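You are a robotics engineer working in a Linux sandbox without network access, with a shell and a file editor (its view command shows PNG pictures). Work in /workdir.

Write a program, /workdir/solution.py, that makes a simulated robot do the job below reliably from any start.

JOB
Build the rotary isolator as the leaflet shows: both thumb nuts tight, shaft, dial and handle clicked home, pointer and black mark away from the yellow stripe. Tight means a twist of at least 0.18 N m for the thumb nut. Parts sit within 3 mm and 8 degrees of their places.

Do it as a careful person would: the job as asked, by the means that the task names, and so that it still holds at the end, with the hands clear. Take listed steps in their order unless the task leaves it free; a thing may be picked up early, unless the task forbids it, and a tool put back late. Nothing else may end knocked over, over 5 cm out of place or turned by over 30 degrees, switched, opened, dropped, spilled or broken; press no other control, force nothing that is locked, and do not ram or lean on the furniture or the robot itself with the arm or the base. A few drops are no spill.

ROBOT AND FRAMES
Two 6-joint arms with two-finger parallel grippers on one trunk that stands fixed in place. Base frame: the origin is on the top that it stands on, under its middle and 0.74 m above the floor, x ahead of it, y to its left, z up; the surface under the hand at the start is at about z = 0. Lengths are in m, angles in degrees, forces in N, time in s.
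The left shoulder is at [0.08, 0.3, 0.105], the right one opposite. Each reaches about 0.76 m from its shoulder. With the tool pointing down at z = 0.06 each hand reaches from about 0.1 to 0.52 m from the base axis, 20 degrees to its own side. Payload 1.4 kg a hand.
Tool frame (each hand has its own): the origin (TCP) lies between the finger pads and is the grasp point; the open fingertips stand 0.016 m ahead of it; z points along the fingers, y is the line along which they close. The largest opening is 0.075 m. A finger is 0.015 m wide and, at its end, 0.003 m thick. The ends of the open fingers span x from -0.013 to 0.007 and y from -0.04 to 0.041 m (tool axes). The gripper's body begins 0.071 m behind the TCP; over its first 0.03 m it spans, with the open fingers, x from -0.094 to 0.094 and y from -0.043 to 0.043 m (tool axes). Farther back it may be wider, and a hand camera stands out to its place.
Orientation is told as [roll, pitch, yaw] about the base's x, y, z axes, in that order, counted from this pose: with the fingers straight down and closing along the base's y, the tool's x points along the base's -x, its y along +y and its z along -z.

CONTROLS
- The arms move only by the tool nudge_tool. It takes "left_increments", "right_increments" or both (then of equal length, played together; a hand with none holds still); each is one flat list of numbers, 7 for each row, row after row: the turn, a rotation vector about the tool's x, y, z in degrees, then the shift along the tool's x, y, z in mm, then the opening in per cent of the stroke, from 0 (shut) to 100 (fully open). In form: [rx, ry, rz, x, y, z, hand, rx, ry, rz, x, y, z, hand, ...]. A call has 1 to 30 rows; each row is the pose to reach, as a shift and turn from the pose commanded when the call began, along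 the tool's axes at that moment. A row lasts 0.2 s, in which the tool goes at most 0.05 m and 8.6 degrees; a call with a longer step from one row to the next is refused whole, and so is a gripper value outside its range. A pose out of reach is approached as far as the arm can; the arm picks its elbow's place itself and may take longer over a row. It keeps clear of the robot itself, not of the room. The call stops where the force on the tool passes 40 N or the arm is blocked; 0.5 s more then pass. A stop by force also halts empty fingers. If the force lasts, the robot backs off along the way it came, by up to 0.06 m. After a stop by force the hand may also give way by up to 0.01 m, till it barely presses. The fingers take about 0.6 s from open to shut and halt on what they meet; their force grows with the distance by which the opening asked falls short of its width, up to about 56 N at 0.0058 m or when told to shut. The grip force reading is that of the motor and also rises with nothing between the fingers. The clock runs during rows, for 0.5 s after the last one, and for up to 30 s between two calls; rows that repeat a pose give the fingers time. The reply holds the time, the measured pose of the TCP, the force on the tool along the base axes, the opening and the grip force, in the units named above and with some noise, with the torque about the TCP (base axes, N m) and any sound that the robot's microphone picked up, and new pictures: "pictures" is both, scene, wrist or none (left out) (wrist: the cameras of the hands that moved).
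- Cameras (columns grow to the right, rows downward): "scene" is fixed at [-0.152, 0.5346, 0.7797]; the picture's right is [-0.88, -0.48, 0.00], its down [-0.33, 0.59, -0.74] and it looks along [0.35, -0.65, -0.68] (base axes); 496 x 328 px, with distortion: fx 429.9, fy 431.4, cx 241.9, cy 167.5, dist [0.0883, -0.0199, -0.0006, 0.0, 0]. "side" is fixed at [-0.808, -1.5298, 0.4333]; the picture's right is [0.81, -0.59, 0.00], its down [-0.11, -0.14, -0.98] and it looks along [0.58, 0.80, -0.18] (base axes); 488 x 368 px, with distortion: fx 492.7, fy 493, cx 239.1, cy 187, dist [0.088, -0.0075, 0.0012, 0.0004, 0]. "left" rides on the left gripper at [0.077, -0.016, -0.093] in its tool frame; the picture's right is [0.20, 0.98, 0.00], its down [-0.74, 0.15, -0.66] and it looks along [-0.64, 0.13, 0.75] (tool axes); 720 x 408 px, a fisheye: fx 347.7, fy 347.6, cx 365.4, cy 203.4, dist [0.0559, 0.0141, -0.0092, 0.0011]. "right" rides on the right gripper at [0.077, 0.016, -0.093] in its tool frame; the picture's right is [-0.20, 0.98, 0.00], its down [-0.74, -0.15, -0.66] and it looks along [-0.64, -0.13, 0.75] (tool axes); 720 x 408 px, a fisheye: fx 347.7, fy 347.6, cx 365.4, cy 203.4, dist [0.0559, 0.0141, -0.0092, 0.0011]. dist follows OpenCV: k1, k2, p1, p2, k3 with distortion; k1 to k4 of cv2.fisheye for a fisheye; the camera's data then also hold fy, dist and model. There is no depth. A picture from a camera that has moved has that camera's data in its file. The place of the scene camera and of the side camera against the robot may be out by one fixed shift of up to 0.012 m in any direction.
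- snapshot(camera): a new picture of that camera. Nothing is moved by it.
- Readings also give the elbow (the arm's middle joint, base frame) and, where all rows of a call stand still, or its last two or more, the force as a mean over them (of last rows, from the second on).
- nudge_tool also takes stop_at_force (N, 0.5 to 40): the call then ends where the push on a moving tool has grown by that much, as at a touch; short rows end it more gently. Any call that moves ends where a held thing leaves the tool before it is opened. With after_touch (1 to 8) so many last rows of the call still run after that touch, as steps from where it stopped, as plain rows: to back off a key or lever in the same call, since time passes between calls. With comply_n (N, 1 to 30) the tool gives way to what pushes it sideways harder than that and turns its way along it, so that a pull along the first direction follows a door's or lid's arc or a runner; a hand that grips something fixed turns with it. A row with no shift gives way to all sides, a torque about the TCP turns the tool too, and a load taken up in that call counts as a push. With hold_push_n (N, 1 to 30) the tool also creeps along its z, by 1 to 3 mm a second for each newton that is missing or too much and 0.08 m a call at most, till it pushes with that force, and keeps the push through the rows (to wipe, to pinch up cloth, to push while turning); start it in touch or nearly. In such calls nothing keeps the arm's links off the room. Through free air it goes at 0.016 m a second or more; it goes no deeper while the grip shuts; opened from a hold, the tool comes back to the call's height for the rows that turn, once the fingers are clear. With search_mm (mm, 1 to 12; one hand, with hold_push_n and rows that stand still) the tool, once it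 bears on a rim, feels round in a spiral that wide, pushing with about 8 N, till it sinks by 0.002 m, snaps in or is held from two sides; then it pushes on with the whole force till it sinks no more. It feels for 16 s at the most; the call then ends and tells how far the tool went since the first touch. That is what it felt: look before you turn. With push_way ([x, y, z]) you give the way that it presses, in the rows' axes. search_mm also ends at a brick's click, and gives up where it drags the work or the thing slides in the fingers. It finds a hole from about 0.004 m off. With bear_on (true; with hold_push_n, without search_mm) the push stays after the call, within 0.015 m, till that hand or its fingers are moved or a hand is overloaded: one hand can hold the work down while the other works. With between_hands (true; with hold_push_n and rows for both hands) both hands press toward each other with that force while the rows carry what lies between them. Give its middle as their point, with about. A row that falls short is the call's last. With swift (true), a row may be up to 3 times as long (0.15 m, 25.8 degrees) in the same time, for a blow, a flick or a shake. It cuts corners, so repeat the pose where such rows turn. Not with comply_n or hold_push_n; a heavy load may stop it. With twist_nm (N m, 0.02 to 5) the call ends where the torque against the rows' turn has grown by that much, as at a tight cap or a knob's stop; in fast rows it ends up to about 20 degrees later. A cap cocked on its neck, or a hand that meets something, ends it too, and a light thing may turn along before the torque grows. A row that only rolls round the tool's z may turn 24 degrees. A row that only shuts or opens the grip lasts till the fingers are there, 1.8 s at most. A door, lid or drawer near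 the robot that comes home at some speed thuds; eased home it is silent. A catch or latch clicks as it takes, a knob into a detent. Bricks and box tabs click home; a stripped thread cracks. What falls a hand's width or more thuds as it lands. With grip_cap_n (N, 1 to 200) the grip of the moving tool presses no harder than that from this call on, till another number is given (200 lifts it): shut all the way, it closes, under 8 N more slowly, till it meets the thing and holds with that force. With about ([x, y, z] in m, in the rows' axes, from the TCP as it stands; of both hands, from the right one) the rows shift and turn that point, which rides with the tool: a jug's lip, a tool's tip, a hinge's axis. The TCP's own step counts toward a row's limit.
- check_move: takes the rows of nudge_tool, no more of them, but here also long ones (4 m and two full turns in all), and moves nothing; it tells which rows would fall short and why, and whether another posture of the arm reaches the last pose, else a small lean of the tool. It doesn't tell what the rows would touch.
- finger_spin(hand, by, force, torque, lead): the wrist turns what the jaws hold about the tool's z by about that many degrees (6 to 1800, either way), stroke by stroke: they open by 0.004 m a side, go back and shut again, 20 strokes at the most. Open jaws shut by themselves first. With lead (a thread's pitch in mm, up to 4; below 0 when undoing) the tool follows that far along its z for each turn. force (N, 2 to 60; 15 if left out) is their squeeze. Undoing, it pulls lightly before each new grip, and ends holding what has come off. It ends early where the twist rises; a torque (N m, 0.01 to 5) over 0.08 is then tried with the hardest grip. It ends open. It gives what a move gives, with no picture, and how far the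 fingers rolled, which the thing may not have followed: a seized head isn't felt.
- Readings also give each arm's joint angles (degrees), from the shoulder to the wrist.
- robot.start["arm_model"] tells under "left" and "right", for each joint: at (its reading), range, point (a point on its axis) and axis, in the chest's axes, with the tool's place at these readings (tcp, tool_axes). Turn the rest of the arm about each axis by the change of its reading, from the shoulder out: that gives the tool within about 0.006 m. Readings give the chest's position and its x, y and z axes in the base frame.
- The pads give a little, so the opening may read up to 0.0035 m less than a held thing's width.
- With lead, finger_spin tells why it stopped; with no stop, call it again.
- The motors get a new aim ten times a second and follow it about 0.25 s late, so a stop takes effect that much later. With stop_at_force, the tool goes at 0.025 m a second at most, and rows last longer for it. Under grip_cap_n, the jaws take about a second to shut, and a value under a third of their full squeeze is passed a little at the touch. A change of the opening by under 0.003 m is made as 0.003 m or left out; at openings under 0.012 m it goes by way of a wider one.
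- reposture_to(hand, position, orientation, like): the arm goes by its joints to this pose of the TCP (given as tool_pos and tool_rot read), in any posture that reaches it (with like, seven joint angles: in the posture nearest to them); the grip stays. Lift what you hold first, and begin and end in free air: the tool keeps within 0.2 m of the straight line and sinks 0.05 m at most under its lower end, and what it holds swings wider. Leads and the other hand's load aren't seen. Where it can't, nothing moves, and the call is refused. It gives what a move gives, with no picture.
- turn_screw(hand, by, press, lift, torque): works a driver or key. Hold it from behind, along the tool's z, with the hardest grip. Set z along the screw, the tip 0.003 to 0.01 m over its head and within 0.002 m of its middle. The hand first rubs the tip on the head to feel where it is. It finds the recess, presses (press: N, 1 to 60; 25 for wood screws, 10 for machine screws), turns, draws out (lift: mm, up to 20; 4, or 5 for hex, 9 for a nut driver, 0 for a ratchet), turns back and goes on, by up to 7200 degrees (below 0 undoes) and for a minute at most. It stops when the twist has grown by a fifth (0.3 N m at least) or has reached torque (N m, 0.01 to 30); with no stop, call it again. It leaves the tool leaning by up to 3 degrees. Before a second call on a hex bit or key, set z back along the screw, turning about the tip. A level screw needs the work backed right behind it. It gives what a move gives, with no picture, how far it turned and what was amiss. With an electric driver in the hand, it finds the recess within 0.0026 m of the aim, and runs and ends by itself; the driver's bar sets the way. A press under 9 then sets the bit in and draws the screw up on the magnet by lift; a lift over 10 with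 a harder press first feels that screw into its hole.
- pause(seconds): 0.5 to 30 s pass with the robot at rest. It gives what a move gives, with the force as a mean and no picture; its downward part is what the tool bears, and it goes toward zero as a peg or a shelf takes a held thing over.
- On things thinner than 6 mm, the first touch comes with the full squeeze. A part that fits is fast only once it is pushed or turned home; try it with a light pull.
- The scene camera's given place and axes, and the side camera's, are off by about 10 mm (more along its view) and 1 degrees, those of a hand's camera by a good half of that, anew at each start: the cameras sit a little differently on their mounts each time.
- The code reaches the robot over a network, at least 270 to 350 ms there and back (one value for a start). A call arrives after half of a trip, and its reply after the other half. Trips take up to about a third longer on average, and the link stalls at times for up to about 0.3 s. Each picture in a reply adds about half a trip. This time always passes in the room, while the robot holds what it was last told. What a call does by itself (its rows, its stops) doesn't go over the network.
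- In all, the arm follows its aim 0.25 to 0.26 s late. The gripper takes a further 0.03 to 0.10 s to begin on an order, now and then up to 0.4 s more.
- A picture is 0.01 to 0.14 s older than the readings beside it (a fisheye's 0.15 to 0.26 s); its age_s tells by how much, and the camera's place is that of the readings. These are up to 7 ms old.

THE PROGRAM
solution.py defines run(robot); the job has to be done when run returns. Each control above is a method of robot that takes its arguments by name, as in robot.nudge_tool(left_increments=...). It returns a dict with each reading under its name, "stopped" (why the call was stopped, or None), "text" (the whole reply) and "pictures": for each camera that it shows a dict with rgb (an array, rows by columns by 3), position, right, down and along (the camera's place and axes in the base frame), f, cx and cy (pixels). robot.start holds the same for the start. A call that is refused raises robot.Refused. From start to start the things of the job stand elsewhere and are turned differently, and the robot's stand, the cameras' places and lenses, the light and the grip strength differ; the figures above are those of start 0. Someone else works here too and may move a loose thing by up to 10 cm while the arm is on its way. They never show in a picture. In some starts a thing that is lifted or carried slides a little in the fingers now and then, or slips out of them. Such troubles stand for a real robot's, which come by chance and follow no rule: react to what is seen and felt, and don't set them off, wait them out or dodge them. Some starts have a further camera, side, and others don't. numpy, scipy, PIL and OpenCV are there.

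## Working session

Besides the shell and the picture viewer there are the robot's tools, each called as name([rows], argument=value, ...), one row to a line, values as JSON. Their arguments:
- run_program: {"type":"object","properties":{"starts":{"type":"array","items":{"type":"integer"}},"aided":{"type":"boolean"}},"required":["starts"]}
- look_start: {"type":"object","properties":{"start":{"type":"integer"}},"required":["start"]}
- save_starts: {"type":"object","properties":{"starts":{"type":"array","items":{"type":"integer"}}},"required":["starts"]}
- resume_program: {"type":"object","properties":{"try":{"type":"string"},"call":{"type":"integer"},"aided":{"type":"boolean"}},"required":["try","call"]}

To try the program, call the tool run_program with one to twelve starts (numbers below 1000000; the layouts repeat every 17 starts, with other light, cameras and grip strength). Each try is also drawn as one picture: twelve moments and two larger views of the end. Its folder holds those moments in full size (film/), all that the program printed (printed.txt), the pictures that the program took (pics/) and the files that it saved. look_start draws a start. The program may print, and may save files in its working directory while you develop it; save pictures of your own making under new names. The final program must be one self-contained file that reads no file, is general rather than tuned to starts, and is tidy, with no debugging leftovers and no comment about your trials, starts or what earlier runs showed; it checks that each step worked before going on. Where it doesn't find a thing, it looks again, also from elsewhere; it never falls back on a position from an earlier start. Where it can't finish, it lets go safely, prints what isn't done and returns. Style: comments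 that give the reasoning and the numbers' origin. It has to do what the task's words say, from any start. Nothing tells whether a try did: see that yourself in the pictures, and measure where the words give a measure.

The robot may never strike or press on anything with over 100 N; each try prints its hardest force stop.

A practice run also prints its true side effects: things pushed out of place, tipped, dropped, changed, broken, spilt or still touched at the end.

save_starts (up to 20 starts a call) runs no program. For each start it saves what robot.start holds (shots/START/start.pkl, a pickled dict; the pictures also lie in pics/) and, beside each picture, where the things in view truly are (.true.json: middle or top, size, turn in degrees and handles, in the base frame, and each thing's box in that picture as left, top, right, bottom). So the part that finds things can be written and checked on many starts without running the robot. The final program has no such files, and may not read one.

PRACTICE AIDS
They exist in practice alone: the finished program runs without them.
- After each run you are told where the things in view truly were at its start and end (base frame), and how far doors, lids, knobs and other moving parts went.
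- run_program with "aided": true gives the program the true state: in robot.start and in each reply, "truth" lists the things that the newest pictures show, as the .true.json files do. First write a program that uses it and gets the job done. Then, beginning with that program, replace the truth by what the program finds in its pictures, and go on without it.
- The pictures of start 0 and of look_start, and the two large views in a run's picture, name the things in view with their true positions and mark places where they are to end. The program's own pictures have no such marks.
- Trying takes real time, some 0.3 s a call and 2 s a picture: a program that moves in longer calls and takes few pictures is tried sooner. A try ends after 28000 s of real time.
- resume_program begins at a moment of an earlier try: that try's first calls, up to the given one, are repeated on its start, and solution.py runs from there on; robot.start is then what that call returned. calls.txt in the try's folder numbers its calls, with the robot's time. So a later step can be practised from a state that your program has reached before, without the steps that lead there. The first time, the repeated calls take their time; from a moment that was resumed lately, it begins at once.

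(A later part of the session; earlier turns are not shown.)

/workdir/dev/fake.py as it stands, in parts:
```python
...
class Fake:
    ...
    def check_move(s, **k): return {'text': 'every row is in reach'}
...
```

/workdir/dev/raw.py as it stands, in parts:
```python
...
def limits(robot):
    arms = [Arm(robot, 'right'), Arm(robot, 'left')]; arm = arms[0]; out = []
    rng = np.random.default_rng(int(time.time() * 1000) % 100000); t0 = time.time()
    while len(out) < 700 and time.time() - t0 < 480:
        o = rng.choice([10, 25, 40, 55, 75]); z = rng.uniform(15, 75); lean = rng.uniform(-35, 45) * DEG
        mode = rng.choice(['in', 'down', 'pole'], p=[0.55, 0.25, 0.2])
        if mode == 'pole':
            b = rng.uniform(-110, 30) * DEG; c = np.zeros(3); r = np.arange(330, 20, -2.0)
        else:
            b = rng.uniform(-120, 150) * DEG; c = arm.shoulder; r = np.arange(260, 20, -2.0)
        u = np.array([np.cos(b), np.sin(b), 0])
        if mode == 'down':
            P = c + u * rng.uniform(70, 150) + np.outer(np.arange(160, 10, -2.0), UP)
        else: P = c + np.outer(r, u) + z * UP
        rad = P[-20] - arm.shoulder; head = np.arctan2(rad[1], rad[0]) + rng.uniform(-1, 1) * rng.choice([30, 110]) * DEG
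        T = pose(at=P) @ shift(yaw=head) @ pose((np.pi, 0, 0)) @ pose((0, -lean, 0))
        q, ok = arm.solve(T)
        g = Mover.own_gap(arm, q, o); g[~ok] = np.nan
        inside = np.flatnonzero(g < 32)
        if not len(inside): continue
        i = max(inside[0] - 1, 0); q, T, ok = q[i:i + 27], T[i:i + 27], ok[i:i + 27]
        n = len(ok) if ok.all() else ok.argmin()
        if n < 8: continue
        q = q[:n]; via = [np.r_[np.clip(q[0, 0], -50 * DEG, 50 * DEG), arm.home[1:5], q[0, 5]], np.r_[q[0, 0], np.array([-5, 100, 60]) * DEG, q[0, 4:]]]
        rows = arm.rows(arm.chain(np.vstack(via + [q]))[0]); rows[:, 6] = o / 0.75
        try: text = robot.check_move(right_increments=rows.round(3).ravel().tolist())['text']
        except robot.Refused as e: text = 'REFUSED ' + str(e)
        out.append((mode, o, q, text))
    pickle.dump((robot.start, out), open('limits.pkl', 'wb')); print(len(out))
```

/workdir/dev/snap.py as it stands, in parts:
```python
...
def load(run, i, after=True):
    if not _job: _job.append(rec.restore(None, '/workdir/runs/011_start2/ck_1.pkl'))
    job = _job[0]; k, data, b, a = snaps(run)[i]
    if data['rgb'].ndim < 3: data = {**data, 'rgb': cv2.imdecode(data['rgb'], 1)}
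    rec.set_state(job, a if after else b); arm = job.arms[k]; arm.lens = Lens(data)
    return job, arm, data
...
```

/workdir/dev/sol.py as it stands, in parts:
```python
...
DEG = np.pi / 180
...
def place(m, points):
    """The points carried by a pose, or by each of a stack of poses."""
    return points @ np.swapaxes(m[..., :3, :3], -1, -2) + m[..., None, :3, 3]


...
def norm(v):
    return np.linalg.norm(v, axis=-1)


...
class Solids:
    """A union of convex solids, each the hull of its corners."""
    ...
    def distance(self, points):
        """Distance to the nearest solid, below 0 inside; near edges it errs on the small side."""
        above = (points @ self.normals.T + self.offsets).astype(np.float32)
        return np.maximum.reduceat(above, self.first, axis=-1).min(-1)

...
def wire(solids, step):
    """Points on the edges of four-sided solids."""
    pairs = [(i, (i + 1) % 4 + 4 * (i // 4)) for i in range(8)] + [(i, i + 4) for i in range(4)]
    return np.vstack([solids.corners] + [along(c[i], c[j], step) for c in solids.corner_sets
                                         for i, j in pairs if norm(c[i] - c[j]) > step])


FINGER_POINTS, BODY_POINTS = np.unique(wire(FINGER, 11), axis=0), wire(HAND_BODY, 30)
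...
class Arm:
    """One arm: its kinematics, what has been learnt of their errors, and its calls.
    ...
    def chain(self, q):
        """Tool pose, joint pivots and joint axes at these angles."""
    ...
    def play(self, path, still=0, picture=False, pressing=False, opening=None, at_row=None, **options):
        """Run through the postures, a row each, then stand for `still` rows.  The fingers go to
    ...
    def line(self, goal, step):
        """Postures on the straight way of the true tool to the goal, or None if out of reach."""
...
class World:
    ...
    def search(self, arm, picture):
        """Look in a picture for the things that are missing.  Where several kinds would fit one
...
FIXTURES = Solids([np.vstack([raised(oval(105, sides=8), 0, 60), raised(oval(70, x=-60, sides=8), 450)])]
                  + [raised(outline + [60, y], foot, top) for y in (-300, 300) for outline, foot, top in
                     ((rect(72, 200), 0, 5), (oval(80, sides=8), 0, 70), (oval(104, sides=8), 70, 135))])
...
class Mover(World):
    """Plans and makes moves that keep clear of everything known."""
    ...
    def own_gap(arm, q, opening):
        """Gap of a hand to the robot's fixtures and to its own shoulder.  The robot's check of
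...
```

run_program(starts=[2,15])

```text
start 2: the program ran to its end; ended at 163 s after 432 calls; force stops 0; side effects: none; picture: runs/029_start2/film.png
truly, at the start (base frame, m): contact deck middle [0.221, 0.074, 0.008], turned 133.0 degrees; contact bridge middle [0.216, -0.414, 0.005], turned 161.0 degrees; switch cam middle [0.405, -0.19, 0.006], turned -103.0 degrees; contact deck middle [0.358, -0.005, 0.008], turned -144.0 degrees; contact bridge middle [0.296, -0.477, 0.005], turned -156.0 degrees; switch cam middle [0.106, -0.2, 0.006], turned -140.0 degrees; contact deck middle [0.185, 0.213, 0.008], turned 38.0 degrees; contact bridge middle [0.253, -0.573, 0.005], turned -95.0 degrees; switch cam middle [0.145, -0.35, 0.006], turned -179.0 degrees; end plate middle [0.148, -0.105, 0.007], turned -103.0 degrees; square shaft middle [0.222, -0.043, 0.047], turned -123.0 degrees; thumb nut middle [0.164, -0.564, 0.007], turned 39.0 degrees; thumb nut middle [0.412, -0.257, 0.007], turned 59.0 degrees; dial plate middle [0.291, -0.317, 0.012], turned -157.0 degrees; switch handle middle [0.405, -0.447, 0.015], turned 124.0 degrees; isolator base middle [0.295, -0.15, 0.042], turned -90.0 degrees
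truly, at the end (base frame, m): contact deck middle [0.221, 0.074, 0.008], turned 133.0 degrees; contact bridge middle [0.216, -0.414, 0.005], turned 161.0 degrees; switch cam middle [0.405, -0.19, 0.006], turned -103.0 degrees; contact deck middle [0.358, -0.005, 0.008], turned -144.0 degrees; contact bridge middle [0.296, -0.477, 0.005], turned -156.0 degrees; switch cam middle [0.106, -0.2, 0.006], turned -140.0 degrees; contact deck middle [0.185, 0.213, 0.008], turned 38.0 degrees; contact bridge middle [0.253, -0.573, 0.005], turned -95.0 degrees; switch cam middle [0.145, -0.35, 0.006], turned -179.0 degrees; end plate middle [0.148, -0.105, 0.007], turned -103.0 degrees; square shaft middle [0.222, -0.043, 0.047], turned -123.0 degrees; thumb nut middle [0.164, -0.564, 0.007], turned 39.0 degrees; thumb nut middle [0.412, -0.257, 0.007], turned 59.0 degrees; dial plate middle [0.291, -0.317, 0.012], turned -157.0 degrees; switch handle middle [0.405, -0.447, 0.015], turned 124.0 degrees; isolator base middle [0.295, -0.15, 0.042], turned -90.0 degrees
432

start 15: the program ran to its end; ended at 180 s after 431 calls; force stops 0; side effects: none; picture: runs/029_start15/film.png
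truly, at the start (base frame, m): contact deck middle [0.46, 0.237, 0.008], turned -14.0 degrees; contact bridge middle [0.199, -0.142, 0.005], turned 37.0 degrees; switch cam middle [0.421, -0.126, 0.006], turned 31.0 degrees; contact deck middle [0.377, 0.386, 0.008], turned 159.0 degrees; contact bridge middle [0.301, -0.388, 0.005], turned 131.0 degrees; switch cam middle [0.251, 0.085, 0.006], turned 123.0 degrees; contact deck middle [0.152, -0.056, 0.008], turned -85.0 degrees; contact bridge middle [0.127, -0.358, 0.005], turned 66.0 degrees; switch cam middle [0.111, -0.175, 0.006], turned -113.0 degrees; end plate middle [0.145, 0.161, 0.007], turned 90.0 degrees; square shaft middle [0.374, -0.016, 0.047], turned -86.0 degrees; thumb nut middle [0.246, -0.228, 0.007], turned 165.0 degrees; thumb nut middle [0.265, -0.171, 0.007], turned -143.0 degrees; dial plate middle [0.358, -0.255, 0.012], turned 10.0 degrees; switch handle middle [0.211, -0.379, 0.015], turned 40.0 degrees; leaflet middle [0.562, -0.101, 0.133], turned -91.0 degrees
truly, at the end (base frame, m): contact deck middle [0.46, 0.237, 0.008], turned -14.0 degrees; contact bridge middle [0.199, -0.142, 0.005], turned 37.0 degrees; switch cam middle [0.421, -0.126, 0.006], turned 31.0 degrees; contact deck middle [0.377, 0.386, 0.008], turned 159.0 degrees; contact bridge middle [0.301, -0.388, 0.005], turned 131.0 degrees; switch cam middle [0.251, 0.085, 0.006], turned 123.0 degrees; contact deck middle [0.152, -0.056, 0.008], turned -85.0 degrees; contact bridge middle [0.127, -0.358, 0.005], turned 66.0 degrees; switch cam middle [0.111, -0.175, 0.006], turned -113.0 degrees; end plate middle [0.145, 0.161, 0.007], turned 90.0 degrees; square shaft middle [0.374, -0.016, 0.047], turned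 -86.0 degrees; thumb nut middle [0.246, -0.228, 0.007], turned 165.0 degrees; thumb nut middle [0.265, -0.171, 0.007], turned -143.0 degrees; dial plate middle [0.358, -0.255, 0.012], turned 10.0 degrees; switch handle middle [0.211, -0.379, 0.015], turned 40.0 degrees; leaflet middle [0.562, -0.101, 0.133], turned -91.0 degrees
431
```

```bash
cd /workdir/dev; cat > lim.py <<'EOF'
import pickle, re, glob, rec
from sol import *
class R: pass
D = []
for f in sorted(glob.glob('/workdir/runs/029_*/limits.pkl')):
    R.start, out = pickle.load(open(f, 'rb')); arm = Arm(R, 'right')
    for mode, o, q, text in out:
        m = re.search(r'\(row (\d+): ([^;]*); short by ([\d.]+)', text)
        row = int(m.group(1)) - 3 if m else 99 if 'every' in text else -9
        D.append(dict(mode=mode, o=o, q=q, row=row, why=m.group(2) if m else text[:30], arm=arm))
B = [d for d in D if 1 <= d['row'] < 99 and 'body' in d['why']]
def terms(arm, q, o):
    tool, piv, _ = arm.chain(q); fing = FINGER_POINTS + [0, o / 2, 0]; fing = place(tool, np.vstack([fing, fing * [1, -1, 1]]))
    body = place(tool, BODY_POINTS[BODY_POINTS[:, 0] < 10]); cam = place(tool, arm.mount[None, :3, 3])
    S = [Solids([c]) for c in FIXTURES.corner_sets[:4]]
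    pts = place(tool, np.vstack([arm.mount[:3, 3]])) - piv[1]; bone = piv[2] - piv[1]
    off = norm(pts - bone * np.clip(pts @ bone / (bone @ bone), 0, 1)[:, None])[0]
    return [s.distance(p).min() for p in (fing, body, cam) for s in S] + [off]
if __name__ == '__main__':
    from collections import Counter
    print(len(D), len(B), Counter((d['why'], min(max(d['row'], 0), 1) + (d['row'] == 99)) for d in D))
    print('mode o  own | finger: pole plate col1 col2 | body: ... | cam ... | cam-bone')
    rows = []
    for d in B:
        q = d['q'][d['row']]; t = terms(d['arm'], q, d['o']); rows.append((np.argmin(t[:12]), min(t[:12]), d['o'], t[12], Mover.own_gap(d['arm'], q[None], d['o'])[0]))
    rows = np.array(rows)
    for k in range(12):
        x = rows[rows[:, 0] == k]
        if len(x): print(['finger', 'body', 'cam'][k // 4], ['pole', 'plate', 'col1', 'col2'][k % 4], len(x), np.percentile(x[:, 1], [0, 10, 50, 90, 100]).round(0), 'own', np.percentile(x[:, 4], [0, 10, 50, 90, 100]).round(0))
    free = [Mover.own_gap(d['arm'], d['q'][-1:], d['o'])[0] for d in D if d['row'] == 99]; print('free', np.percentile(free, [0, 10, 50, 90, 100]))
EOF
python lim.py
```

```text
863 413 Counter({("the arm would meet the robot's body", 1): 413, ("the arm would meet the robot's body", 0): 301, ('every row is in reach', 2): 143, ('joint 6 at its end (1 is at the shoulder)', 0): 3, ('joint 4, 6 at its end (1 is at the shoulder)', 0): 2, ('joint 4 at its end (1 is at the shoulder)', 0): 1})
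mode o  own | finger: pole plate col1 col2 | body: ... | cam ... | cam-bone
finger pole 21 [-15. -10.   4.  13.  15.] own [-12. -11.  -2.   9.  12.]
finger plate 106 [ 4. 15. 26. 35. 48.] own [ 4. 13. 22. 29. 32.]
finger col1 1 [2. 2. 2. 2. 2.] own [-1. -1. -1. -1. -1.]
finger col2 155 [ 3. 11. 23. 32. 41.] own [-0.  7. 15. 24. 30.]
body pole 11 [-16. -15.  -6.   5.  13.] own [-17. -12.  -5.   8.  10.]
body col2 109 [ 3. 25. 31. 37. 47.] own [ 0. 10. 14. 23. 32.]
cam pole 10 [-14.  -2.  10.  13.  14.] own [-32. -20.  -8.  -5.  -4.]
free [-19.03 -17.17  11.49  32.91  51.39]
```

```bash
cd /workdir/dev; cat > lim2.py <<'EOF'
from lim import *
from collections import Counter
print(Counter(d['row'] for d in D if d['row'] < 3))
import matplotlib
EOF
python lim2.py; cat > lim3.py <<'EOF'
from lim import *
from scipy.optimize import least_squares
import sys
arm = D[0]['arm']
near = [d for d in D if d['mode'] != 'pole']
def prep(items):
    q = np.array([x[0] for x in items]); o = np.array([x[1] for x in items], float); tool, piv, ax = arm.chain(q); return tool, piv, ax, o
bd = prep([((d['q'][d['row']] + d['q'][d['row'] - 1]) / 2, d['o']) for d in near if 1 <= d['row'] < 99 and 'body' in d['why']])
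ins = prep([(d['q'][0], d['o']) for d in near if d['row'] == 0 and 'body' in d['why']])
out = prep([(d['q'][k], d['o']) for d in near if d['row'] > 3 for k in ([0, min(d['row'], len(d['q'])) - 2])])
def seg(p, a, b):
    u = (b - a)[:, None]; p = p - a[:, None]; return norm(p - u * np.clip((p * u).sum(-1, keepdims=True) / (u * u).sum(-1, keepdims=True), 0, 1))
K, KF = int(sys.argv[1]), int(sys.argv[2])
def gaps(x, data):
    tool, piv, ax, o = data; H = x[:4 * K].reshape(K, 4); F = x[4 * K:4 * (K + KF)].reshape(KF, 4); b = x[4 * (K + KF):]
    pts = [np.broadcast_to(H[:, :3] * [1, s, 1], (len(o), K, 3)) for s in (1, -1)] + [(F[:, :3] + o[:, None, None] * [0, .5, 0]) * [1, s, 1] for s in (1, -1)]
    P = np.einsum('nij,nkj->nki', tool[:, :3, :3], np.concatenate(pts, 1)) + tool[:, None, :3, 3]; r = np.r_[H[:, 3], H[:, 3], F[:, 3], F[:, 3]]
    s = np.broadcast_to(arm.shoulder, piv[:, 0].shape); fw = (piv[:, 1] - piv[:, 0]) * [1, 1, 0]; fw /= norm(fw)[:, None]
    c = s + fw * b[3] + UP * b[4]
    g = np.stack([seg(P, s + UP * b[0], s + UP * b[1]) - b[2], seg(P, c - ax[:, 1] * b[5], c + ax[:, 1] * b[5]) - b[6], seg(P, piv[:, 1], piv[:, 2]) - b[7]], 1) - r
    return g
def res(x):
    m = lambda d: gaps(x, d).min((1, 2))
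    return np.r_[m(bd), np.maximum(m(ins), 0), np.minimum(m(out), 0), 0.02 * (x - x0)]
best = None; rng = np.random.default_rng(0)
print(len(bd[3]), len(ins[3]), len(out[3]), arm.shoulder, arm.pivots[:3])
for t in range(8):
    H = np.c_[rng.uniform(-90, -20, K), rng.uniform(0, 40, K), rng.uniform(-130, -60, K), np.full(K, 25)]
    z = np.linspace(10, -65, KF); F = np.c_[(z - 10) * rng.uniform(.5, 1.1, KF), np.full(KF, 8), z, np.full(KF, 20)]
    x0 = np.r_[H.ravel(), F.ravel(), 0, 50, 45, 20, 105, 15, 45, 30]
    r = least_squares(res, x0, loss='soft_l1', max_nfev=60)
    if best is None or r.cost < best.cost: best = r
x = best.x; print(best.cost, np.percentile(np.abs(gaps(x, bd).min((1, 2))), [50, 90, 99])); print(x[:-8].reshape(-1, 4).round(0), x[-8:].round(0))
g = gaps(x, bd); i = g.reshape(len(g), -1).argmin(1); print(np.bincount(i, minlength=g[0].size).reshape(g[0].shape))
EOF
OMP_NUM_THREADS=1 python lim3.py 3 4
```

```text
Counter({0: 205, -1: 102, 2: 14, 1: 5})
352 60 772 [  60.2 -299.9    0. ] [[  60.2 -299.9   64. ]
 [  80.2 -299.8  104.9]
 [ 191.5 -299.3  344.3]]
5628.51149706127 [ 4.05 17.49 38.29]
[[-45.   1. -88.  25.]
 [-21.  -0. -89.  45.]
 [-68.  22. -78.  22.]
 [ 56.  38. -43.  22.]
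 [-20.  -7. -13.   4.]
 [  3.  -7. -41.   5.]
 [-74.   2. -80.   7.]] [ -0.  52.  41.  61. 120.  -2.  31.  22.]
[[  0   0   0   0   0   0   1   0   0   0   2   0   0   0]
 [  0 115  47   0 121  29  18   0   0   5   8   0   1   1]
 [  0   0   0   0   0   0   2   0   0   0   2   0   0   0]]Traceback (most recent call last):
  File "/workdir/dev/lim2.py", line 4, in <module>
    import matplotlib
ModuleNotFoundError: No module named 'matplotlib'
```

```bash
cd /workdir/dev; cat > lim4.py <<'EOF'
from lim import *
arm = D[0]['arm']; near = [d for d in D if d['mode'] != 'pole']
im = np.full((700, 1500, 3), 255, np.uint8)
def draw(q, o, col, r=1):
    tool, piv, ax = arm.chain(q); fw = (piv[1] - piv[0]) * [1, 1, 0]; fw /= norm(fw); lat = np.cross(UP, fw)
    fing = wire(FINGER, 6) + [0, o / 2, 0]; P = place(tool, np.vstack([fing, fing * [1, -1, 1]])) - arm.shoulder
    for p in P:
        a, b = p @ fw, p @ lat
        if abs(b) < 25: cv2.circle(im, (int(150 + 3 * a), int(680 - 3 * p[2])), r, col, -1)
        if 70 < p[2] < 140: cv2.circle(im, (int(900 + 3 * a), int(350 - 3 * b)), r, col, -1)
for d in near:
    if d['row'] > 1: draw(d['q'][min(d['row'], len(d['q'])) - 1], d['o'], (0, 120, 0))
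for x in (150, 900):
    for k in range(0, 200, 20): cv2.line(im, (x + 3 * k, 0), (x + 3 * k, 700), (200, 0, 0) if k % 100 == 0 else (220, 220, 220))
for k in range(0, 220, 20): cv2.line(im, (0, 680 - 3 * k), (750, 680 - 3 * k), (200, 0, 0) if k % 100 == 0 else (220, 220, 220))
cv2.imwrite('/workdir/v/a.png', im)
for d in [d for d in near if d['row'] == -1][:6] + [d for d in near if d['row'] == 0][:10]:
    q = d['q'][0] if d['row'] == 0 else np.r_[d['q'][0, 0], np.array([-5, 100, 60]) * DEG, d['q'][0, 4:]]
    print(d['row'], d['o'], (q / DEG).round(), (arm.chain(q)[0][:3, 3] - arm.shoulder).round(), np.round(terms(arm, q, d['o'])))
EOF
python lim4.py
```

```text
-1 75 [125.  -5. 100.  60.  87.  80.] [-239.  248.  188.] [  4. 162. 201. 190.   4. 229. 206. 182. 174. 273. 285. 274. 321.]
-1 55 [130.  -5. 100.  60. 107. -88.] [-149.  317.  206.] [ -3. 185. 220. 208.   4. 220. 213. 193. -15. 295. 266. 255. 303.]
-1 75 [ 145.   -5.  100.   60.   82. -104.] [-281.  224.  189.] [ 95. 187. 217. 206.  94. 229. 219. 193.  67. 260. 298. 287. 338.]
-1 25 [126.  -5. 100.  60.  59. -90.] [-242.  254.  189.] [ 63. 184. 225. 214.  -0. 218. 211. 194.  -0. 215. 285. 274. 312.]
-1 25 [107.  -5. 100.  60. 119. 112.] [-62. 360. 197.] [-41. 209. 212. 201. -33. 222. 207. 182.  44. 255. 347. 336. 377.]
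-1 10 [ 97.  -5. 100.  60.  76. -77.] [-41. 339. 179.] [-41. 200. 232. 221. -37. 219. 207. 181.  95. 227. 253. 242. 286.]
0 25 [ 50. -19. 150.  55. 108. -72.] [148.  34.  22.] [164.  40.  63.  52. 152.  54.  58.  47. 328. 130. 114. 102. 151.]
0 25 [ 75. -19. 149.  61. 129. 106.] [102. 110.  17.] [127.  33.  67.  56.  80.  61.  62.  51.  89.  78. 129. 118. 171.]
0 40 [ 89.  -1. 119.  63. 102.  94.] [ -5. 260.  61.] [ -1. 114. 161. 150.  -1. 123. 167. 156. -19. 183. 262. 251. 282.]
0 10 [-91. -29. 139.  68. 109.  85.] [ -15. -145.   63.] [348.  40.  69.  58. 338. 122.  60.  47. 432. 121. 139. 128. 162.]
0 40 [ 77.   5. 125.  55. 120. 100.] [100. 240.  17.] [ 82.  87. 177. 166.  48.  99. 179. 168.   9. 196. 237. 226. 280.]
0 25 [-77. -15. 143.  63. 113. 115.] [   9. -160.   16.] [341.  35.  74.  63. 341.  72.  71.  60. 474.  94. 186. 175. 209.]
0 40 [ 97. -27. 154.  54. 124. -89.] [112. 146.  57.] [ 85.  45.  44.  33.  85.  57.  45.  34. 205. 172. 132. 121. 183.]
0 10 [-60. -13. 142.  67. 115. -56.] [ -35. -146.   59.] [356.  38.  71.  60. 349.  71.  61.  50. 361. 173. 108.  94. 139.]
0 10 [  83.   -2.  126.   57.   87. -114.] [ 62. 253.  37.] [  8.  98. 150. 139.  -4. 105. 138. 127. 166. 162. 261. 250. 282.]
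0 10 [-57. -19. 144.  69. 130. 112.] [   7. -150.   38.] [366.  36.  75.  64. 355.  81.  63.  51. 421.  91. 133. 122. 170.]
```

View /workdir/v/a.png

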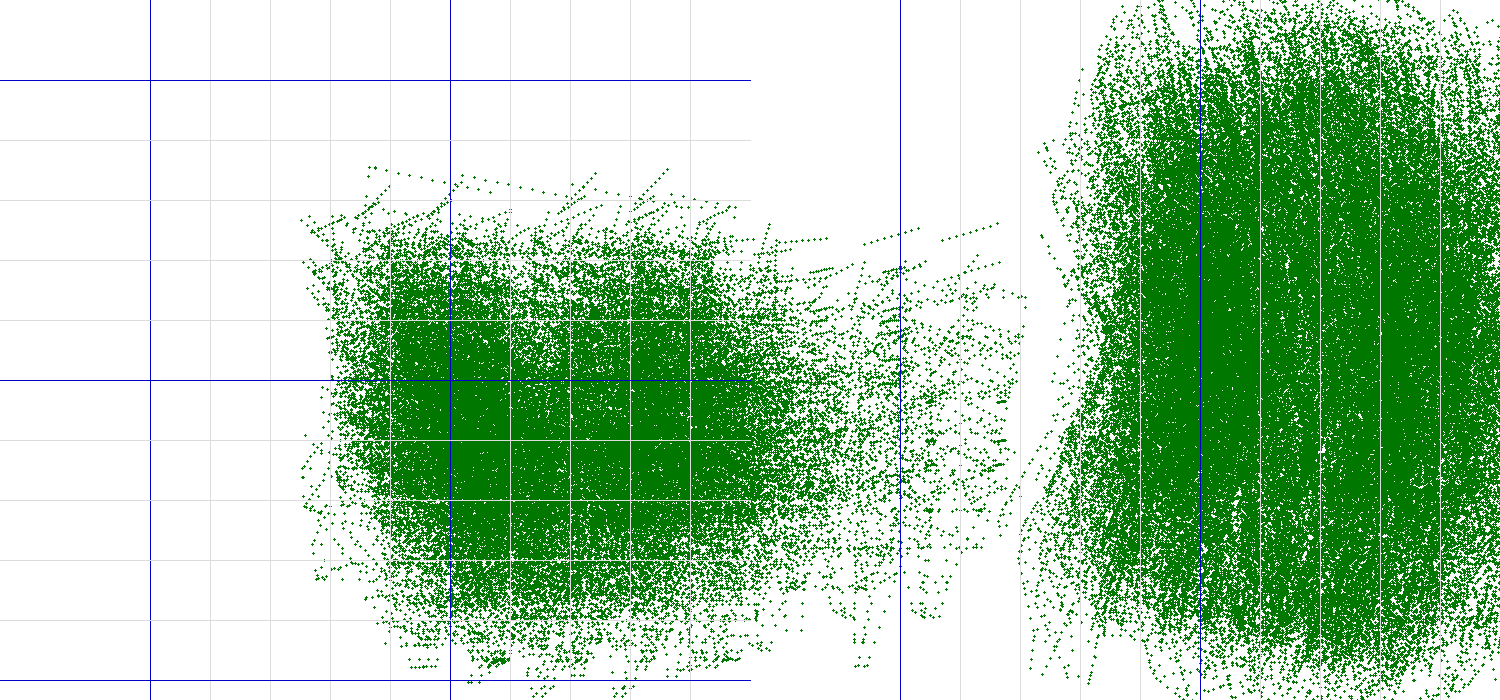

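```bash
cd /workdir/dev; cat > lim5.py <<'EOF'
from lim import *
from scipy.optimize import least_squares
import sys
arm = D[0]['arm']
near = [d for d in D if d['mode'] != 'pole' and d['row'] >= 0 and terms(arm, d['q'][min(d['row'], len(d['q']) - 1)], d['o'])[0] > 90]
def prep(items):
    q = np.array([x[0] for x in items]); o = np.array([x[1] for x in items], float); tool, piv, ax = arm.chain(q); return tool, piv, ax, o
bd = prep([((d['q'][d['row']] + d['q'][d['row'] - 1]) / 2, d['o']) for d in near if 1 <= d['row'] < 99 and 'body' in d['why']])
ins = prep([(d['q'][0], d['o']) for d in near if d['row'] == 0 and 'body' in d['why']])
out = prep([(d['q'][k], d['o']) for d in near if d['row'] > 3 for k in ([0, min(d['row'], len(d['q'])) - 2])])
def seg(p, a, b):
    u = (b - a)[:, None]; p = p - a[:, None]; return norm(p - u * np.clip((p * u).sum(-1, keepdims=True) / ((u * u).sum(-1, keepdims=True) + 1e-9), 0, 1))
K, KF = int(sys.argv[1]), int(sys.argv[2]); NB = 15
def gaps(x, data):
    tool, piv, ax, o = data; H = x[:4 * K].reshape(K, 4); F = x[4 * K:4 * (K + KF)].reshape(KF, 4); b = x[4 * (K + KF):]
    pts = [np.broadcast_to(H[:, :3], (len(o), K, 3))] + [(F[:, :3] + o[:, None, None] * [0, .5, 0]) * [1, s, 1] for s in (1, -1)]
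    P = np.einsum('nij,nkj->nki', tool[:, :3, :3], np.concatenate(pts, 1)) + tool[:, None, :3, 3]; r = np.r_[H[:, 3], F[:, 3], F[:, 3]]
    s = np.broadcast_to(arm.shoulder, piv[:, 0].shape); fw = (piv[:, 1] - piv[:, 0]) * [1, 1, 0]; fw /= norm(fw)[:, None]
    c = s + fw * b[3] + UP * b[4]
    box = norm(np.maximum(np.abs(P - arm.shoulder - [b[14], 0, 0]) - b[8:11], 0)) - b[11]
    u = piv[:, 2] - piv[:, 1]; u /= norm(u)[:, None]
    g = np.stack([seg(P, s + UP * b[0], s + UP * b[1]) - b[2], seg(P, c - ax[:, 1] * b[5], c + ax[:, 1] * b[5]) - b[6], seg(P, piv[:, 1] + u * b[12], piv[:, 2]) - b[7], box], 1) - r
    return g
def res(x, T):
    def m(d):
        g = gaps(x, d).reshape(len(d[3]), -1); lo = g.min(1); return lo - T * np.log(np.exp(-(g - lo[:, None]) / T).sum(1))
    return np.r_[m(bd), np.maximum(m(ins), 0), np.minimum(m(out), 0), 0.03 * (x - x0)]
best = None; rng = np.random.default_rng(int(sys.argv[3]))
print(len(bd[3]), len(ins[3]), len(out[3]))
for t in range(5):
    H = np.c_[rng.uniform(-70, -10, K), rng.uniform(-30, 30, K), rng.uniform(-130, -70, K), np.full(K, 35)]; H[0] = [*arm.mount[:3, 3], 25]
    z = np.linspace(10, -65, KF); F = np.c_[(z - 10) * rng.uniform(.2, 1.0, KF), np.full(KF, 8), z, np.full(KF, 15)]
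    x = x0 = np.r_[H.ravel(), F.ravel(), 0, 50, 45, 20, 105, 15, 45, 30, 36, 100, 10, 5, 0, 0, 0]
    for T in (5, 2, 0.3): r = least_squares(res, x, loss='soft_l1', max_nfev=30, args=(T,)); x = r.x
    if best is None or r.cost < best.cost: best = r
x = best.x; print(best.cost, np.percentile(np.abs(gaps(x, bd).min((1, 2))), [50, 90, 99])); print(x[:-NB].reshape(-1, 4).round(0), x[-NB:].round(0))
g = gaps(x, bd); i = g.reshape(len(g), -1).argmin(1); print(np.bincount(i, minlength=g[0].size).reshape(g[0].shape))
EOF
export OMP_NUM_THREADS=1; python lim5.py 3 3 0 > /tmp/a & python lim5.py 4 4 1 > /tmp/b; wait; cat /tmp/a /tmp/b
```

```text
340 31 694
60.152192730617614 [0.03 0.42 3.73]
[[  52.   -1.  -89.   10.]
 [ -66.   -1.  -80.   19.]
 [ -16.   -0.  -87.   19.]
 [  -1.   71.   13.    6.]
 [ -36.   -9.  -15.    5.]
 [-124.   12.  -62.    6.]] [  0.  50.   6.  80. 126. -13.  31.  13.  58. 146.  89.  -6.  12.  -0.  -5.]
[[  0   0   0   0   0   0   0   0   0]
 [  0  21  17   0   0   0   0   0   0]
 [  0   0   0   0   0   0   0   0   0]
 [  1   5   3 152   5  10 114   1  11]]
340 31 694
113.32105716795468 [0.03 1.43 5.53]
[[ 76.  15. -94.  25.]
 [-26.  -0. -86.  47.]
 [-65. -32. -80.  19.]
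 [-74.  24. -81.  26.]
 [ 15.  74.  17.  -2.]
 [-49.  37. -15.  -2.]
 [-31.  -1. -30.   4.]
 [-21.  -1. -67.   5.]] [  0.  50.   9.  52. 122.   4.  30.  10.  46. 105.  74.   2. -52.   0.   0.]
[[  0   0   0   0   0   0   0   0   0   0   0   0]
 [  0  28  19  27   0   0   0   0   0   2   0   0]
 [  0   0   1   0   1   0   0   0   1   0   0   0]
 [  0   7   8   5 128   9   0   0  88  16   0   0]]
```

```bash
cd /workdir/dev; python - <<'EOF'
s = open('lim5.py').read()
s = s.replace("box = norm(np.maximum(np.abs(P - arm.shoulder - [b[14], 0, 0]) - b[8:11], 0)) - b[11]", "e = np.abs(P - arm.shoulder - [b[14], 0, -100]) - b[8:11] - [0, 0, 100]; box = norm(np.maximum(e, 0)) + np.minimum(e.max(-1), 0) - b[11]")
open('lim5.py', 'w').write(s)
EOF
export OMP_NUM_THREADS=1; python lim5.py 3 3 0 > /tmp/a & python lim5.py 5 4 1 > /tmp/b; wait; cat /tmp/a /tmp/b
```

```text
340 31 694
552.4712344561985 [1.43 4.4  7.61]
[[ -70.  -40.  -66.   25.]
 [ -15.   -0.  -64.   63.]
 [ -77.   42.  -67.   24.]
 [   8.   23.   12.   -6.]
 [  -7.  -26.  -18.   34.]
 [ -11.    1. -110.   13.]] [ -0.  50.  44.  46. 104.   5.  22.  48.  16.  87.  51.  18.  10.   0.   0.]
[[  1   0   0   0   0   0   0   0   0]
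 [ 21 139  36   0   1   0   0   0   0]
 [  4   7   8   0   0   0   0   0   0]
 [ 13  52   4   8  20   0   6  20   0]]
340 31 694
517.5901724848213 [ 1.2   4.16 10.84]
[[  62.   20. -108.   26.]
 [   6.   44.  -71.   19.]
 [ -11.   -0.  -82.   63.]
 [ -68.    1.  -80.   64.]
 [ -15.    0.  -29.   52.]
 [   8.  -61.   24.   -3.]
 [   7.   15.   18.    2.]
 [   9.   47.  -33.    2.]
 [ -25.   31.  -71.   -0.]] [  0.  45.  40.  60. 121. -10.   7.  55.  25.  99.  48.   5.  46.  -0.   1.]
[[  0   0   0   0   0   0   0   0   0   0   0   0   0]
 [  0  17 120  70   1   0   0   0   2   0   0   2   0]
 [  1   2   2   0   0   0   0   0   0   0   0   0   0]
 [  0   0   2  20  57   6   7   9   0   9   6   7   0]]
```

```bash
cd /workdir/dev; cat > lim6.py <<'EOF'
import sys; sys.argv += ['1', '1', '0']
src = open('lim5.py').read(); exec(src[:src.index('K, KF =')])
def box(P, lo, hi):
    e = np.maximum(np.array(lo) - P, P - np.array(hi)); return norm(np.maximum(e, 0)) + np.minimum(e.max(-1), 0)
FP = np.unique(wire(FINGER, 14), axis=0)
def local(data):
    tool, piv, ax, o = data
    f = FP + o[:, None, None] * [0, .5, 0]; f = np.concatenate([f, f * [1, -1, 1]], 1)
    return np.einsum('nij,nkj->nki', tool[:, :3, :3], f) + tool[:, None, :3, 3]
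cache = {id(d): local(d) for d in (bd, ins, out)}
MODE = int(sys.argv[1])
def gaps(x, data):
    tool, piv, ax, o = data; F = cache[id(data)]
    H = x[:12].reshape(3, 4); b = x[12:]
    S = np.einsum('nij,kj->nki', tool[:, :3, :3], H[:, :3]) + tool[:, None, :3, 3]
    fw = (piv[:, 1] - piv[:, 0]) * [1, 1, 0]; fw /= norm(fw)[:, None]; lat = np.cross(UP, fw)
    u = piv[:, 2] - piv[:, 1]; u /= norm(u)[:, None]; n = np.cross(lat, u)
    def all_(P):
        p = P - arm.shoulder; g0 = box(p, [-b[0], -b[1], -100], [b[0], b[1], b[2]])
        p1 = np.stack([(p * fw[:, None]).sum(-1), (p * lat[:, None]).sum(-1), p[..., 2]], -1)
        g1 = box(p1, [-50, -b[4], b[5]], [b[3], b[4], b[6]]) if MODE == 0 else norm(p1 - [b[3] - b[4], 0, (b[5] + b[6]) / 2]) - b[4]
        p = P - piv[:, 1:2]; p2 = np.stack([(p * a[:, None]).sum(-1) for a in (u, lat, n)], -1)
        g2 = box(p2, [b[7], -b[8], -b[9]], [260, b[8], b[9]])
        return np.stack([g0, g1, g2], 1)
    return np.concatenate([all_(F).min(-1, keepdims=True) - b[10], all_(S) - H[:, 3]], -1)
def res(x, T):
    def m(d):
        g = gaps(x, d).reshape(len(d[3]), -1); lo = g.min(1); return lo - T * np.log(np.exp(-(g - lo[:, None]) / T).sum(1))
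    return np.r_[m(bd), np.maximum(m(ins), 0), np.minimum(m(out), 0), 0.03 * (x - x0)]
x = x0 = np.r_[*arm.mount[:3, 3], 25, -15, 0, -80, 50, -68, 0, -80, 50, 36, 100, 55, 60, 35, 70, 140, -30, 35, 30, 5]
for T in (3, 1, 0.3): r = least_squares(res, x, loss='soft_l1', max_nfev=12, args=(T,)); x = r.x
print(r.cost, np.percentile(np.abs(gaps(x, bd).min((1, 2))), [50, 90, 99])); print(x[:12].reshape(-1, 4).round(0), x[12:].round(0))
g = gaps(x, bd); i = g.reshape(len(g), -1).argmin(1); print(np.bincount(i, minlength=g[0].size).reshape(g[0].shape))
for k in np.unique(i): print(k, np.percentile(g.min((1, 2))[i == k], [5, 25, 50, 75, 95]).round(1))
EOF
export OMP_NUM_THREADS=1; python lim6.py 0 > /tmp/a & python lim6.py 1 > /tmp/b; wait; cat /tmp/a /tmp/b
```

```text
1006.0628580502062 [ 2.01  6.8  14.74]
[[ 77.  15. -94.  24.]
 [-12.   0. -74.  47.]
 [-62.   0. -75.  47.]] [ 44. 118.  60.  83.  18. 111. 121. -41.  25.  34.  -4.]
[[ 73   0  24  16]
 [ 13   0 135  72]
 [  3   0   2   2]]
0 [-6.3 -2.6  1.   5.6 11.5]
2 [-5.5 -1.   1.9  3.4  5.2]
3 [-15.5  -3.6  -1.    0.7   5.8]
4 [-0.5 -0.3  0.9  2.1  3.9]
6 [-2.5 -1.4 -0.2  1.3  5.7]
7 [-2.5 -1.   0.3  3.3  9. ]
8 [-0.   0.9  2.   2.4  2.6]
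10 [-0.4 -0.1  0.3  0.7  1. ]
11 [-2.2 -1.3 -0.3  0.8  1.6]
992.6567191650819 [ 2.08  6.67 12.71]
[[ 77.  16. -94.  25.]
 [-17.  -0. -62.  88.]
 [-57.   1. -73.  87.]] [ 13.  86.  41.  47. -54.  77. 147.  -7.   5.  21.  26.]
[[ 21   0  66  22]
 [  0   0  34  40]
 [ 16   0 113  28]]
0 [-2.7 -1.4 -0.2  5.7 11.8]
2 [-5.8 -1.3  1.9  4.7  8.5]
3 [-10.8  -4.9  -2.2  -0.1   2.9]
6 [-6.1 -3.2 -0.8  1.6 13.7]
7 [-1.7 -0.1  1.7  4.   6. ]
8 [-2.6 -0.9 -0.5 -0.1  1.5]
10 [-4.7 -1.3  0.6  1.7  6.2]
11 [-3.8 -1.3  0.1  1.8  5.7]
```

```bash
cd /workdir/dev; cat > lim7.py <<'EOF'
import sys; sys.argv += ['1', '1', '0']
src = open('lim5.py').read(); exec(src[:src.index('K, KF =')])
K, KF, KB = map(int, sys.argv[1:4])
def gaps(x, data):
    tool, piv, ax, o = data; H = x[:3 * K].reshape(K, 3); F = x[3 * K:3 * K + 4 * KF].reshape(KF, 4); Bs = x[3 * K + 4 * KF:-4].reshape(KB, 3); b = x[-4:]
    pts = [np.broadcast_to(np.vstack([np.insert(H[:, :2], 1, 0, 1), arm.mount[:3, 3]]), (len(o), K + 1, 3))] + [(F[:, :3] + o[:, None, None] * [0, .5, 0]) * [1, s, 1] for s in (1, -1)]
    P = np.einsum('nij,nkj->nki', tool[:, :3, :3], np.concatenate(pts, 1)) + tool[:, None, :3, 3]; r = np.r_[H[:, 2], 25, F[:, 3], F[:, 3]]
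    fw = (piv[:, 1] - piv[:, 0]) * [1, 1, 0]; fw /= norm(fw)[:, None]
    p = P - arm.shoulder; p[..., 1] = np.abs(p[..., 1])
    g = [norm(p - [0, s[0], s[1]]) - s[2] for s in Bs] + [norm(P - (arm.shoulder + fw * b[0] + UP * b[1])[:, None]) - b[2], seg(P, piv[:, 1], piv[:, 2]) - b[3]]
    return np.stack(g, 1) - r
def res(x, T):
    def m(d):
        g = gaps(x, d).reshape(len(d[3]), -1); lo = g.min(1); return lo - T * np.log(np.exp(-(g - lo[:, None]) / T).sum(1))
    return np.r_[m(bd), np.maximum(m(ins), 0), np.minimum(m(out), 0), 0.03 * (x - x0)]
best = None; rng = np.random.default_rng(0)
for t in range(10):
    H = np.c_[np.linspace(-10, -68, K), rng.uniform(-90, -70, K), np.full(K, 45)]
    z = np.linspace(10, -50, KF) + rng.normal(0, 6, KF); F = np.c_[(z - 10) * rng.uniform(.1, .7, KF), rng.uniform(0, 15, KF), z, np.linspace(8, 28, KF)]
    Bs = np.c_[np.linspace(rng.uniform(0, 30), 80, KB), rng.uniform(5, 35, KB), rng.uniform(35, 55, KB)]
    x = x0 = np.r_[H.ravel(), F.ravel(), Bs.ravel(), 50, 115, 30, 35]
    for T in (4, 1.5, 0.3): r = least_squares(res, x, loss='soft_l1', max_nfev=25, args=(T,)); x = r.x
    if best is None or r.cost < best.cost: best = r
x = best.x; print(best.cost, np.percentile(np.abs(gaps(x, bd).min((1, 2))), [50, 90, 99]))
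print(x[:3 * K].reshape(K, 3).round(0), x[3 * K:3 * K + 4 * KF].reshape(KF, 4).round(0), x[3 * K + 4 * KF:-4].reshape(KB, 3).round(0), x[-4:].round(0), sep='\n')
g = gaps(x, bd); i = g.reshape(len(g), -1).argmin(1); print(np.bincount(i, minlength=g[0].size).reshape(g[0].shape))
EOF
export OMP_NUM_THREADS=1; python lim7.py 2 3 2 > /tmp/a & python lim7.py 3 4 3 > /tmp/b; wait; cat /tmp/a /tmp/b
```

```text
772.149386632849 [ 1.74  6.08 10.74]
[[-14. -57.  59.]
 [-45. -71.  58.]]
[[   7.   56.   50.  -10.]
 [ -52.    4.  -51.   18.]
 [-117.   69.  -67.  -24.]]
[[18. -2. 36.]
 [73. 42. 42.]]
[ 47. 100.  26.  49.]
[[  0   0   0   6   0   0   2   0   0]
 [ 80  23   0  13   2   1   9   1   2]
 [103  62   0   0   3   0   0   1   0]
 [ 16   4   0   0   1   8   0   0   3]]
670.3181253367094 [ 1.41  4.64 12.25]
[[ -9. -85.  57.]
 [-13. -30.  48.]
 [-60. -81.  57.]]
[[ -3. -22.  -2.  23.]
 [  5.  18. -40.  -2.]
 [-32.  10. -20.   0.]
 [-24.  -4. -42.  12.]]
[[15. 20. 48.]
 [46. 28. 44.]
 [67. 35. 50.]]
[ 44. 123.  30.  31.]
[[  0   0   0   0   0   0   0   0   0   0   0   0]
 [  0   0   0   0   0   0   0   0   0   0   0   0]
 [  3 102  21   0   7   2   2   0   8   0   1   0]
 [122   2  70   0   0   0   0   0   0   0   0   0]
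 [  0   0   0   0   0   0   0   0   0   0   0   0]]
```

```bash
cd /workdir/dev; cat >> raw.py <<'EOF'
def cases(robot):
    import rec
    arm = Arm(robot, 'right')
    def ask(q, o):
        via = [np.r_[np.clip(q[0, 0], -50 * DEG, 50 * DEG), arm.home[1:5], q[0, 5]]]
        rows = arm.rows(arm.chain(np.vstack(via + [q]))[0]); rows[:, 6] = o / 0.75
        text = robot.check_move(right_increments=rows.round(3).ravel().tolist())['text']; return text.split('(')[0][-70:]
    for a, b in (([-64.8, -4.1, 137.3, 71, 80.3, 25.5], [-63.2, -2.8, 142.8, 63.9, 79.7, 27.1]), ([66.1, -5.5, 129.8, 66.9, 90.1, -1.1], [66.6, -3.4, 135, 59.8, 90.3, -1.3])):
        a, b = np.array(a) * DEG, np.array(b) * DEG; q = np.linspace(2 * a - b, b, 15)
        for o in (5, 23, 42, 75): rec.say(o, ask(q, o), '|', ask(q[-1:], o), '|', ask(q[7:8], o))
    D = [d for d in pickle.load(open('/workdir/runs/029_start2/limits.pkl', 'rb'))[1] if d[0] != 'pole' and re.search(r'\(row ([6-9]|\d\d)', d[3])]
    for mode, o, q, text in D[:30]:
        rec.say(mode, (q[0] / DEG).round(), *[(re.findall(r'\d+', ask(q, o).split('row')[-1]) or ['-'])[0] for o in (5, 40, 75)])
EOF
echo '{"raw":"cases"}' > cfg.json
```

```text
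(no output)
```

run_program(starts=[32])

```text
start 32: the program ran to its end; ended at 45 s after 114 calls; force stops 0; side effects: none; picture: runs/030_start32/film.png
truly, at the start (base frame, m): contact deck middle [0.46, 0.237, 0.008], turned -14.0 degrees; contact bridge middle [0.199, -0.142, 0.005], turned 37.0 degrees; switch cam middle [0.421, -0.126, 0.006], turned 31.0 degrees; contact deck middle [0.377, 0.386, 0.008], turned 159.0 degrees; contact bridge middle [0.301, -0.388, 0.005], turned 131.0 degrees; switch cam middle [0.251, 0.085, 0.006], turned 123.0 degrees; contact deck middle [0.152, -0.056, 0.008], turned -85.0 degrees; contact bridge middle [0.127, -0.358, 0.005], turned 66.0 degrees; switch cam middle [0.111, -0.175, 0.006], turned -113.0 degrees; end plate middle [0.145, 0.161, 0.007], turned 90.0 degrees; square shaft middle [0.374, -0.016, 0.047], turned -86.0 degrees; thumb nut middle [0.246, -0.228, 0.007], turned 165.0 degrees; thumb nut middle [0.265, -0.171, 0.007], turned -143.0 degrees; dial plate middle [0.358, -0.255, 0.012], turned 10.0 degrees; switch handle middle [0.211, -0.379, 0.015], turned 40.0 degrees; leaflet middle [0.562, -0.101, 0.133], turned -91.0 degrees
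truly, at the end (base frame, m): contact deck middle [0.46, 0.237, 0.008], turned -14.0 degrees; contact bridge middle [0.199, -0.142, 0.005], turned 37.0 degrees; switch cam middle [0.421, -0.126, 0.006], turned 31.0 degrees; contact deck middle [0.377, 0.386, 0.008], turned 159.0 degrees; contact bridge middle [0.301, -0.388, 0.005], turned 131.0 degrees; switch cam middle [0.251, 0.085, 0.006], turned 123.0 degrees; contact deck middle [0.152, -0.056, 0.008], turned -85.0 degrees; contact bridge middle [0.127, -0.358, 0.005], turned 66.0 degrees; switch cam middle [0.111, -0.175, 0.006], turned -113.0 degrees; end plate middle [0.145, 0.161, 0.007], turned 90.0 degrees; square shaft middle [0.374, -0.016, 0.047], turned -86.0 degrees; thumb nut middle [0.246, -0.228, 0.007], turned 165.0 degrees; thumb nut middle [0.265, -0.171, 0.007], turned -143.0 degrees; dial plate middle [0.358, -0.255, 0.012], turned 10.0 degrees; switch handle middle [0.211, -0.379, 0.015], turned 40.0 degrees; leaflet middle [0.562, -0.101, 0.133], turned -91.0 degrees
```

```bash
cd /workdir/dev; cat ../runs/030_start32/dev.txt | cut -c1-200
```

```text
5 would fall short: row 3, 4, 5, 6, 7, 8, 9, 10, 11, 12, 13, 14, 15, 16  | right hand would fall short: row 2  | right hand would fall short: row 2 
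23 would fall short: row 3, 4, 5, 6, 7, 8, 9, 10, 11, 12, 13, 14, 15, 16  | right hand would fall short: row 2  | right hand would fall short: row 2 
42 would fall short: row 3, 4, 5, 6, 7, 8, 9, 10, 11, 12, 13, 14, 15, 16  | right hand would fall short: row 2  | right hand would fall short: row 2 
75 would fall short: row 3, 4, 5, 6, 7, 8, 9, 10, 11, 12, 13, 14, 15, 16  | right hand would fall short: row 2  | right hand would fall short: row 2 
5 right hand would fall short: row 15, 16  | right hand would fall short: row 2  | every row is in reach
23 right hand would fall short: row 15, 16  | right hand would fall short: row 2  | every row is in reach
42 right hand would fall short: row 15, 16  | right hand would fall short: row 2  | every row is in reach
75 right hand would fall short: row 15, 16  | right hand would fall short: row 2  | every row is in reach
in [-34. -23. 141.  60.  86. -68.] 15 15 15
in [ 16. -17. 137.  72. 107. -54.] 14 14 14
in [-50. -19. 138.  70. 126. 105.] 11 11 11
down [-52. -28. 128.  84.  84.  49.] 12 12 12
in [-39. -22. 141.  68. 109. 109.] 14 14 14
in [-23. -15. 143.  62.  78.  49.] 1 1 1
in [-14. -27. 150.  55. 110. -96.] 1 1 1
in [-102.  -17.  143.   54.   91.   70.] 1 1 1
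in [ 22. -21. 138.  74. 119. 112.] 14 14 14
in [-22. -25. 138.  70.  82.  74.] 17 17 17
in [-38. -24. 142.  65. 109. -79.] 12 12 12
down [-109.  -27.  126.   81.   91.   71.] 27 27 27
in [ 32. -26. 140.  76. 130. 104.] 10 10 10
in [  78.  -27.  137.   71.   87. -114.] 2 2 2
in [-13. -25. 136.  75. 109. 105.] 16 16 16
in [ -38.  -22.  139.   69.   76. -114.] 14 14 14
in [-116.  -27.  138.   71.  107.   95.] 1 1 1
in [  39.  -28.  141.   66.   94. -105.] 1 1 1
in [  77.  -31.  156.   45.  123. -109.] 1 1 1
in [ -5. -27. 143.  63.  87. 103.] 12 12 12
in [-46. -13. 143.  62.  79.  43.] 1 1 1
in [  -2.  -21.  141.   68.   65. -108.] 14 14 14
in [ 54. -30. 144.  61.  75. 108.] 1 1 1
in [ 74. -16. 137.  70. 102. -45.] 1 1 1
in [-40.  -6. 142.  66.  69.  41.] 1 1 1
in [-122.  -26.  139.   67.   92.   92.] 1 1 1
in [-20. -22. 145.  63. 114. -76.] 15 15 15
in [-54. -14. 139.  58. 101. -74.] 17 17 17
in [-29. -25. 147.  62.  60.  81.] 1 1 1
in [ 38. -23. 148.  56.  95. -78.] 14 14 14
```

```bash
cd /workdir/dev; python - <<'EOF'
s = open('raw.py').read()
s = s.replace("        o = rng.choice([10, 25, 40, 55, 75]); z", "        o = [6, 25, 45][len(out) // 234]\n        if abs(arm.opening - o) > 4: arm.play(arm.q[None], still=5, opening=o)\n        z")
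s = s.replace("p=[0.55, 0.25, 0.2]", "p=[0.7, 0.3, 0.0]").replace("rng.uniform(-120, 150)", "rng.uniform(-120, 80)").replace("g < 32", "g < 40").replace("out.append((mode, o, q, text))", "out.append((mode, arm.opening, q, text))")
s = s.replace("q, T, ok = q[i:i + 27], T[i:i + 27], ok[i:i + 27]", "q, T, ok = q[i:i + 28], T[i:i + 28], ok[i:i + 28]")
open('raw.py', 'w').write(s)
s = open('lim.py').read()
s = s.replace("glob.glob('/workdir/runs/029_*/limits.pkl')", "glob.glob('/workdir/runs/0*/limits.pkl')").replace("D.append(dict(mode=mode, o=o,", "D.append(dict(mode=mode, o=75 if '029_' in f else o,")
open('lim.py', 'w').write(s)
EOF
echo '{"raw":"limits"}' > cfg.json
```

```text
(no output)
```

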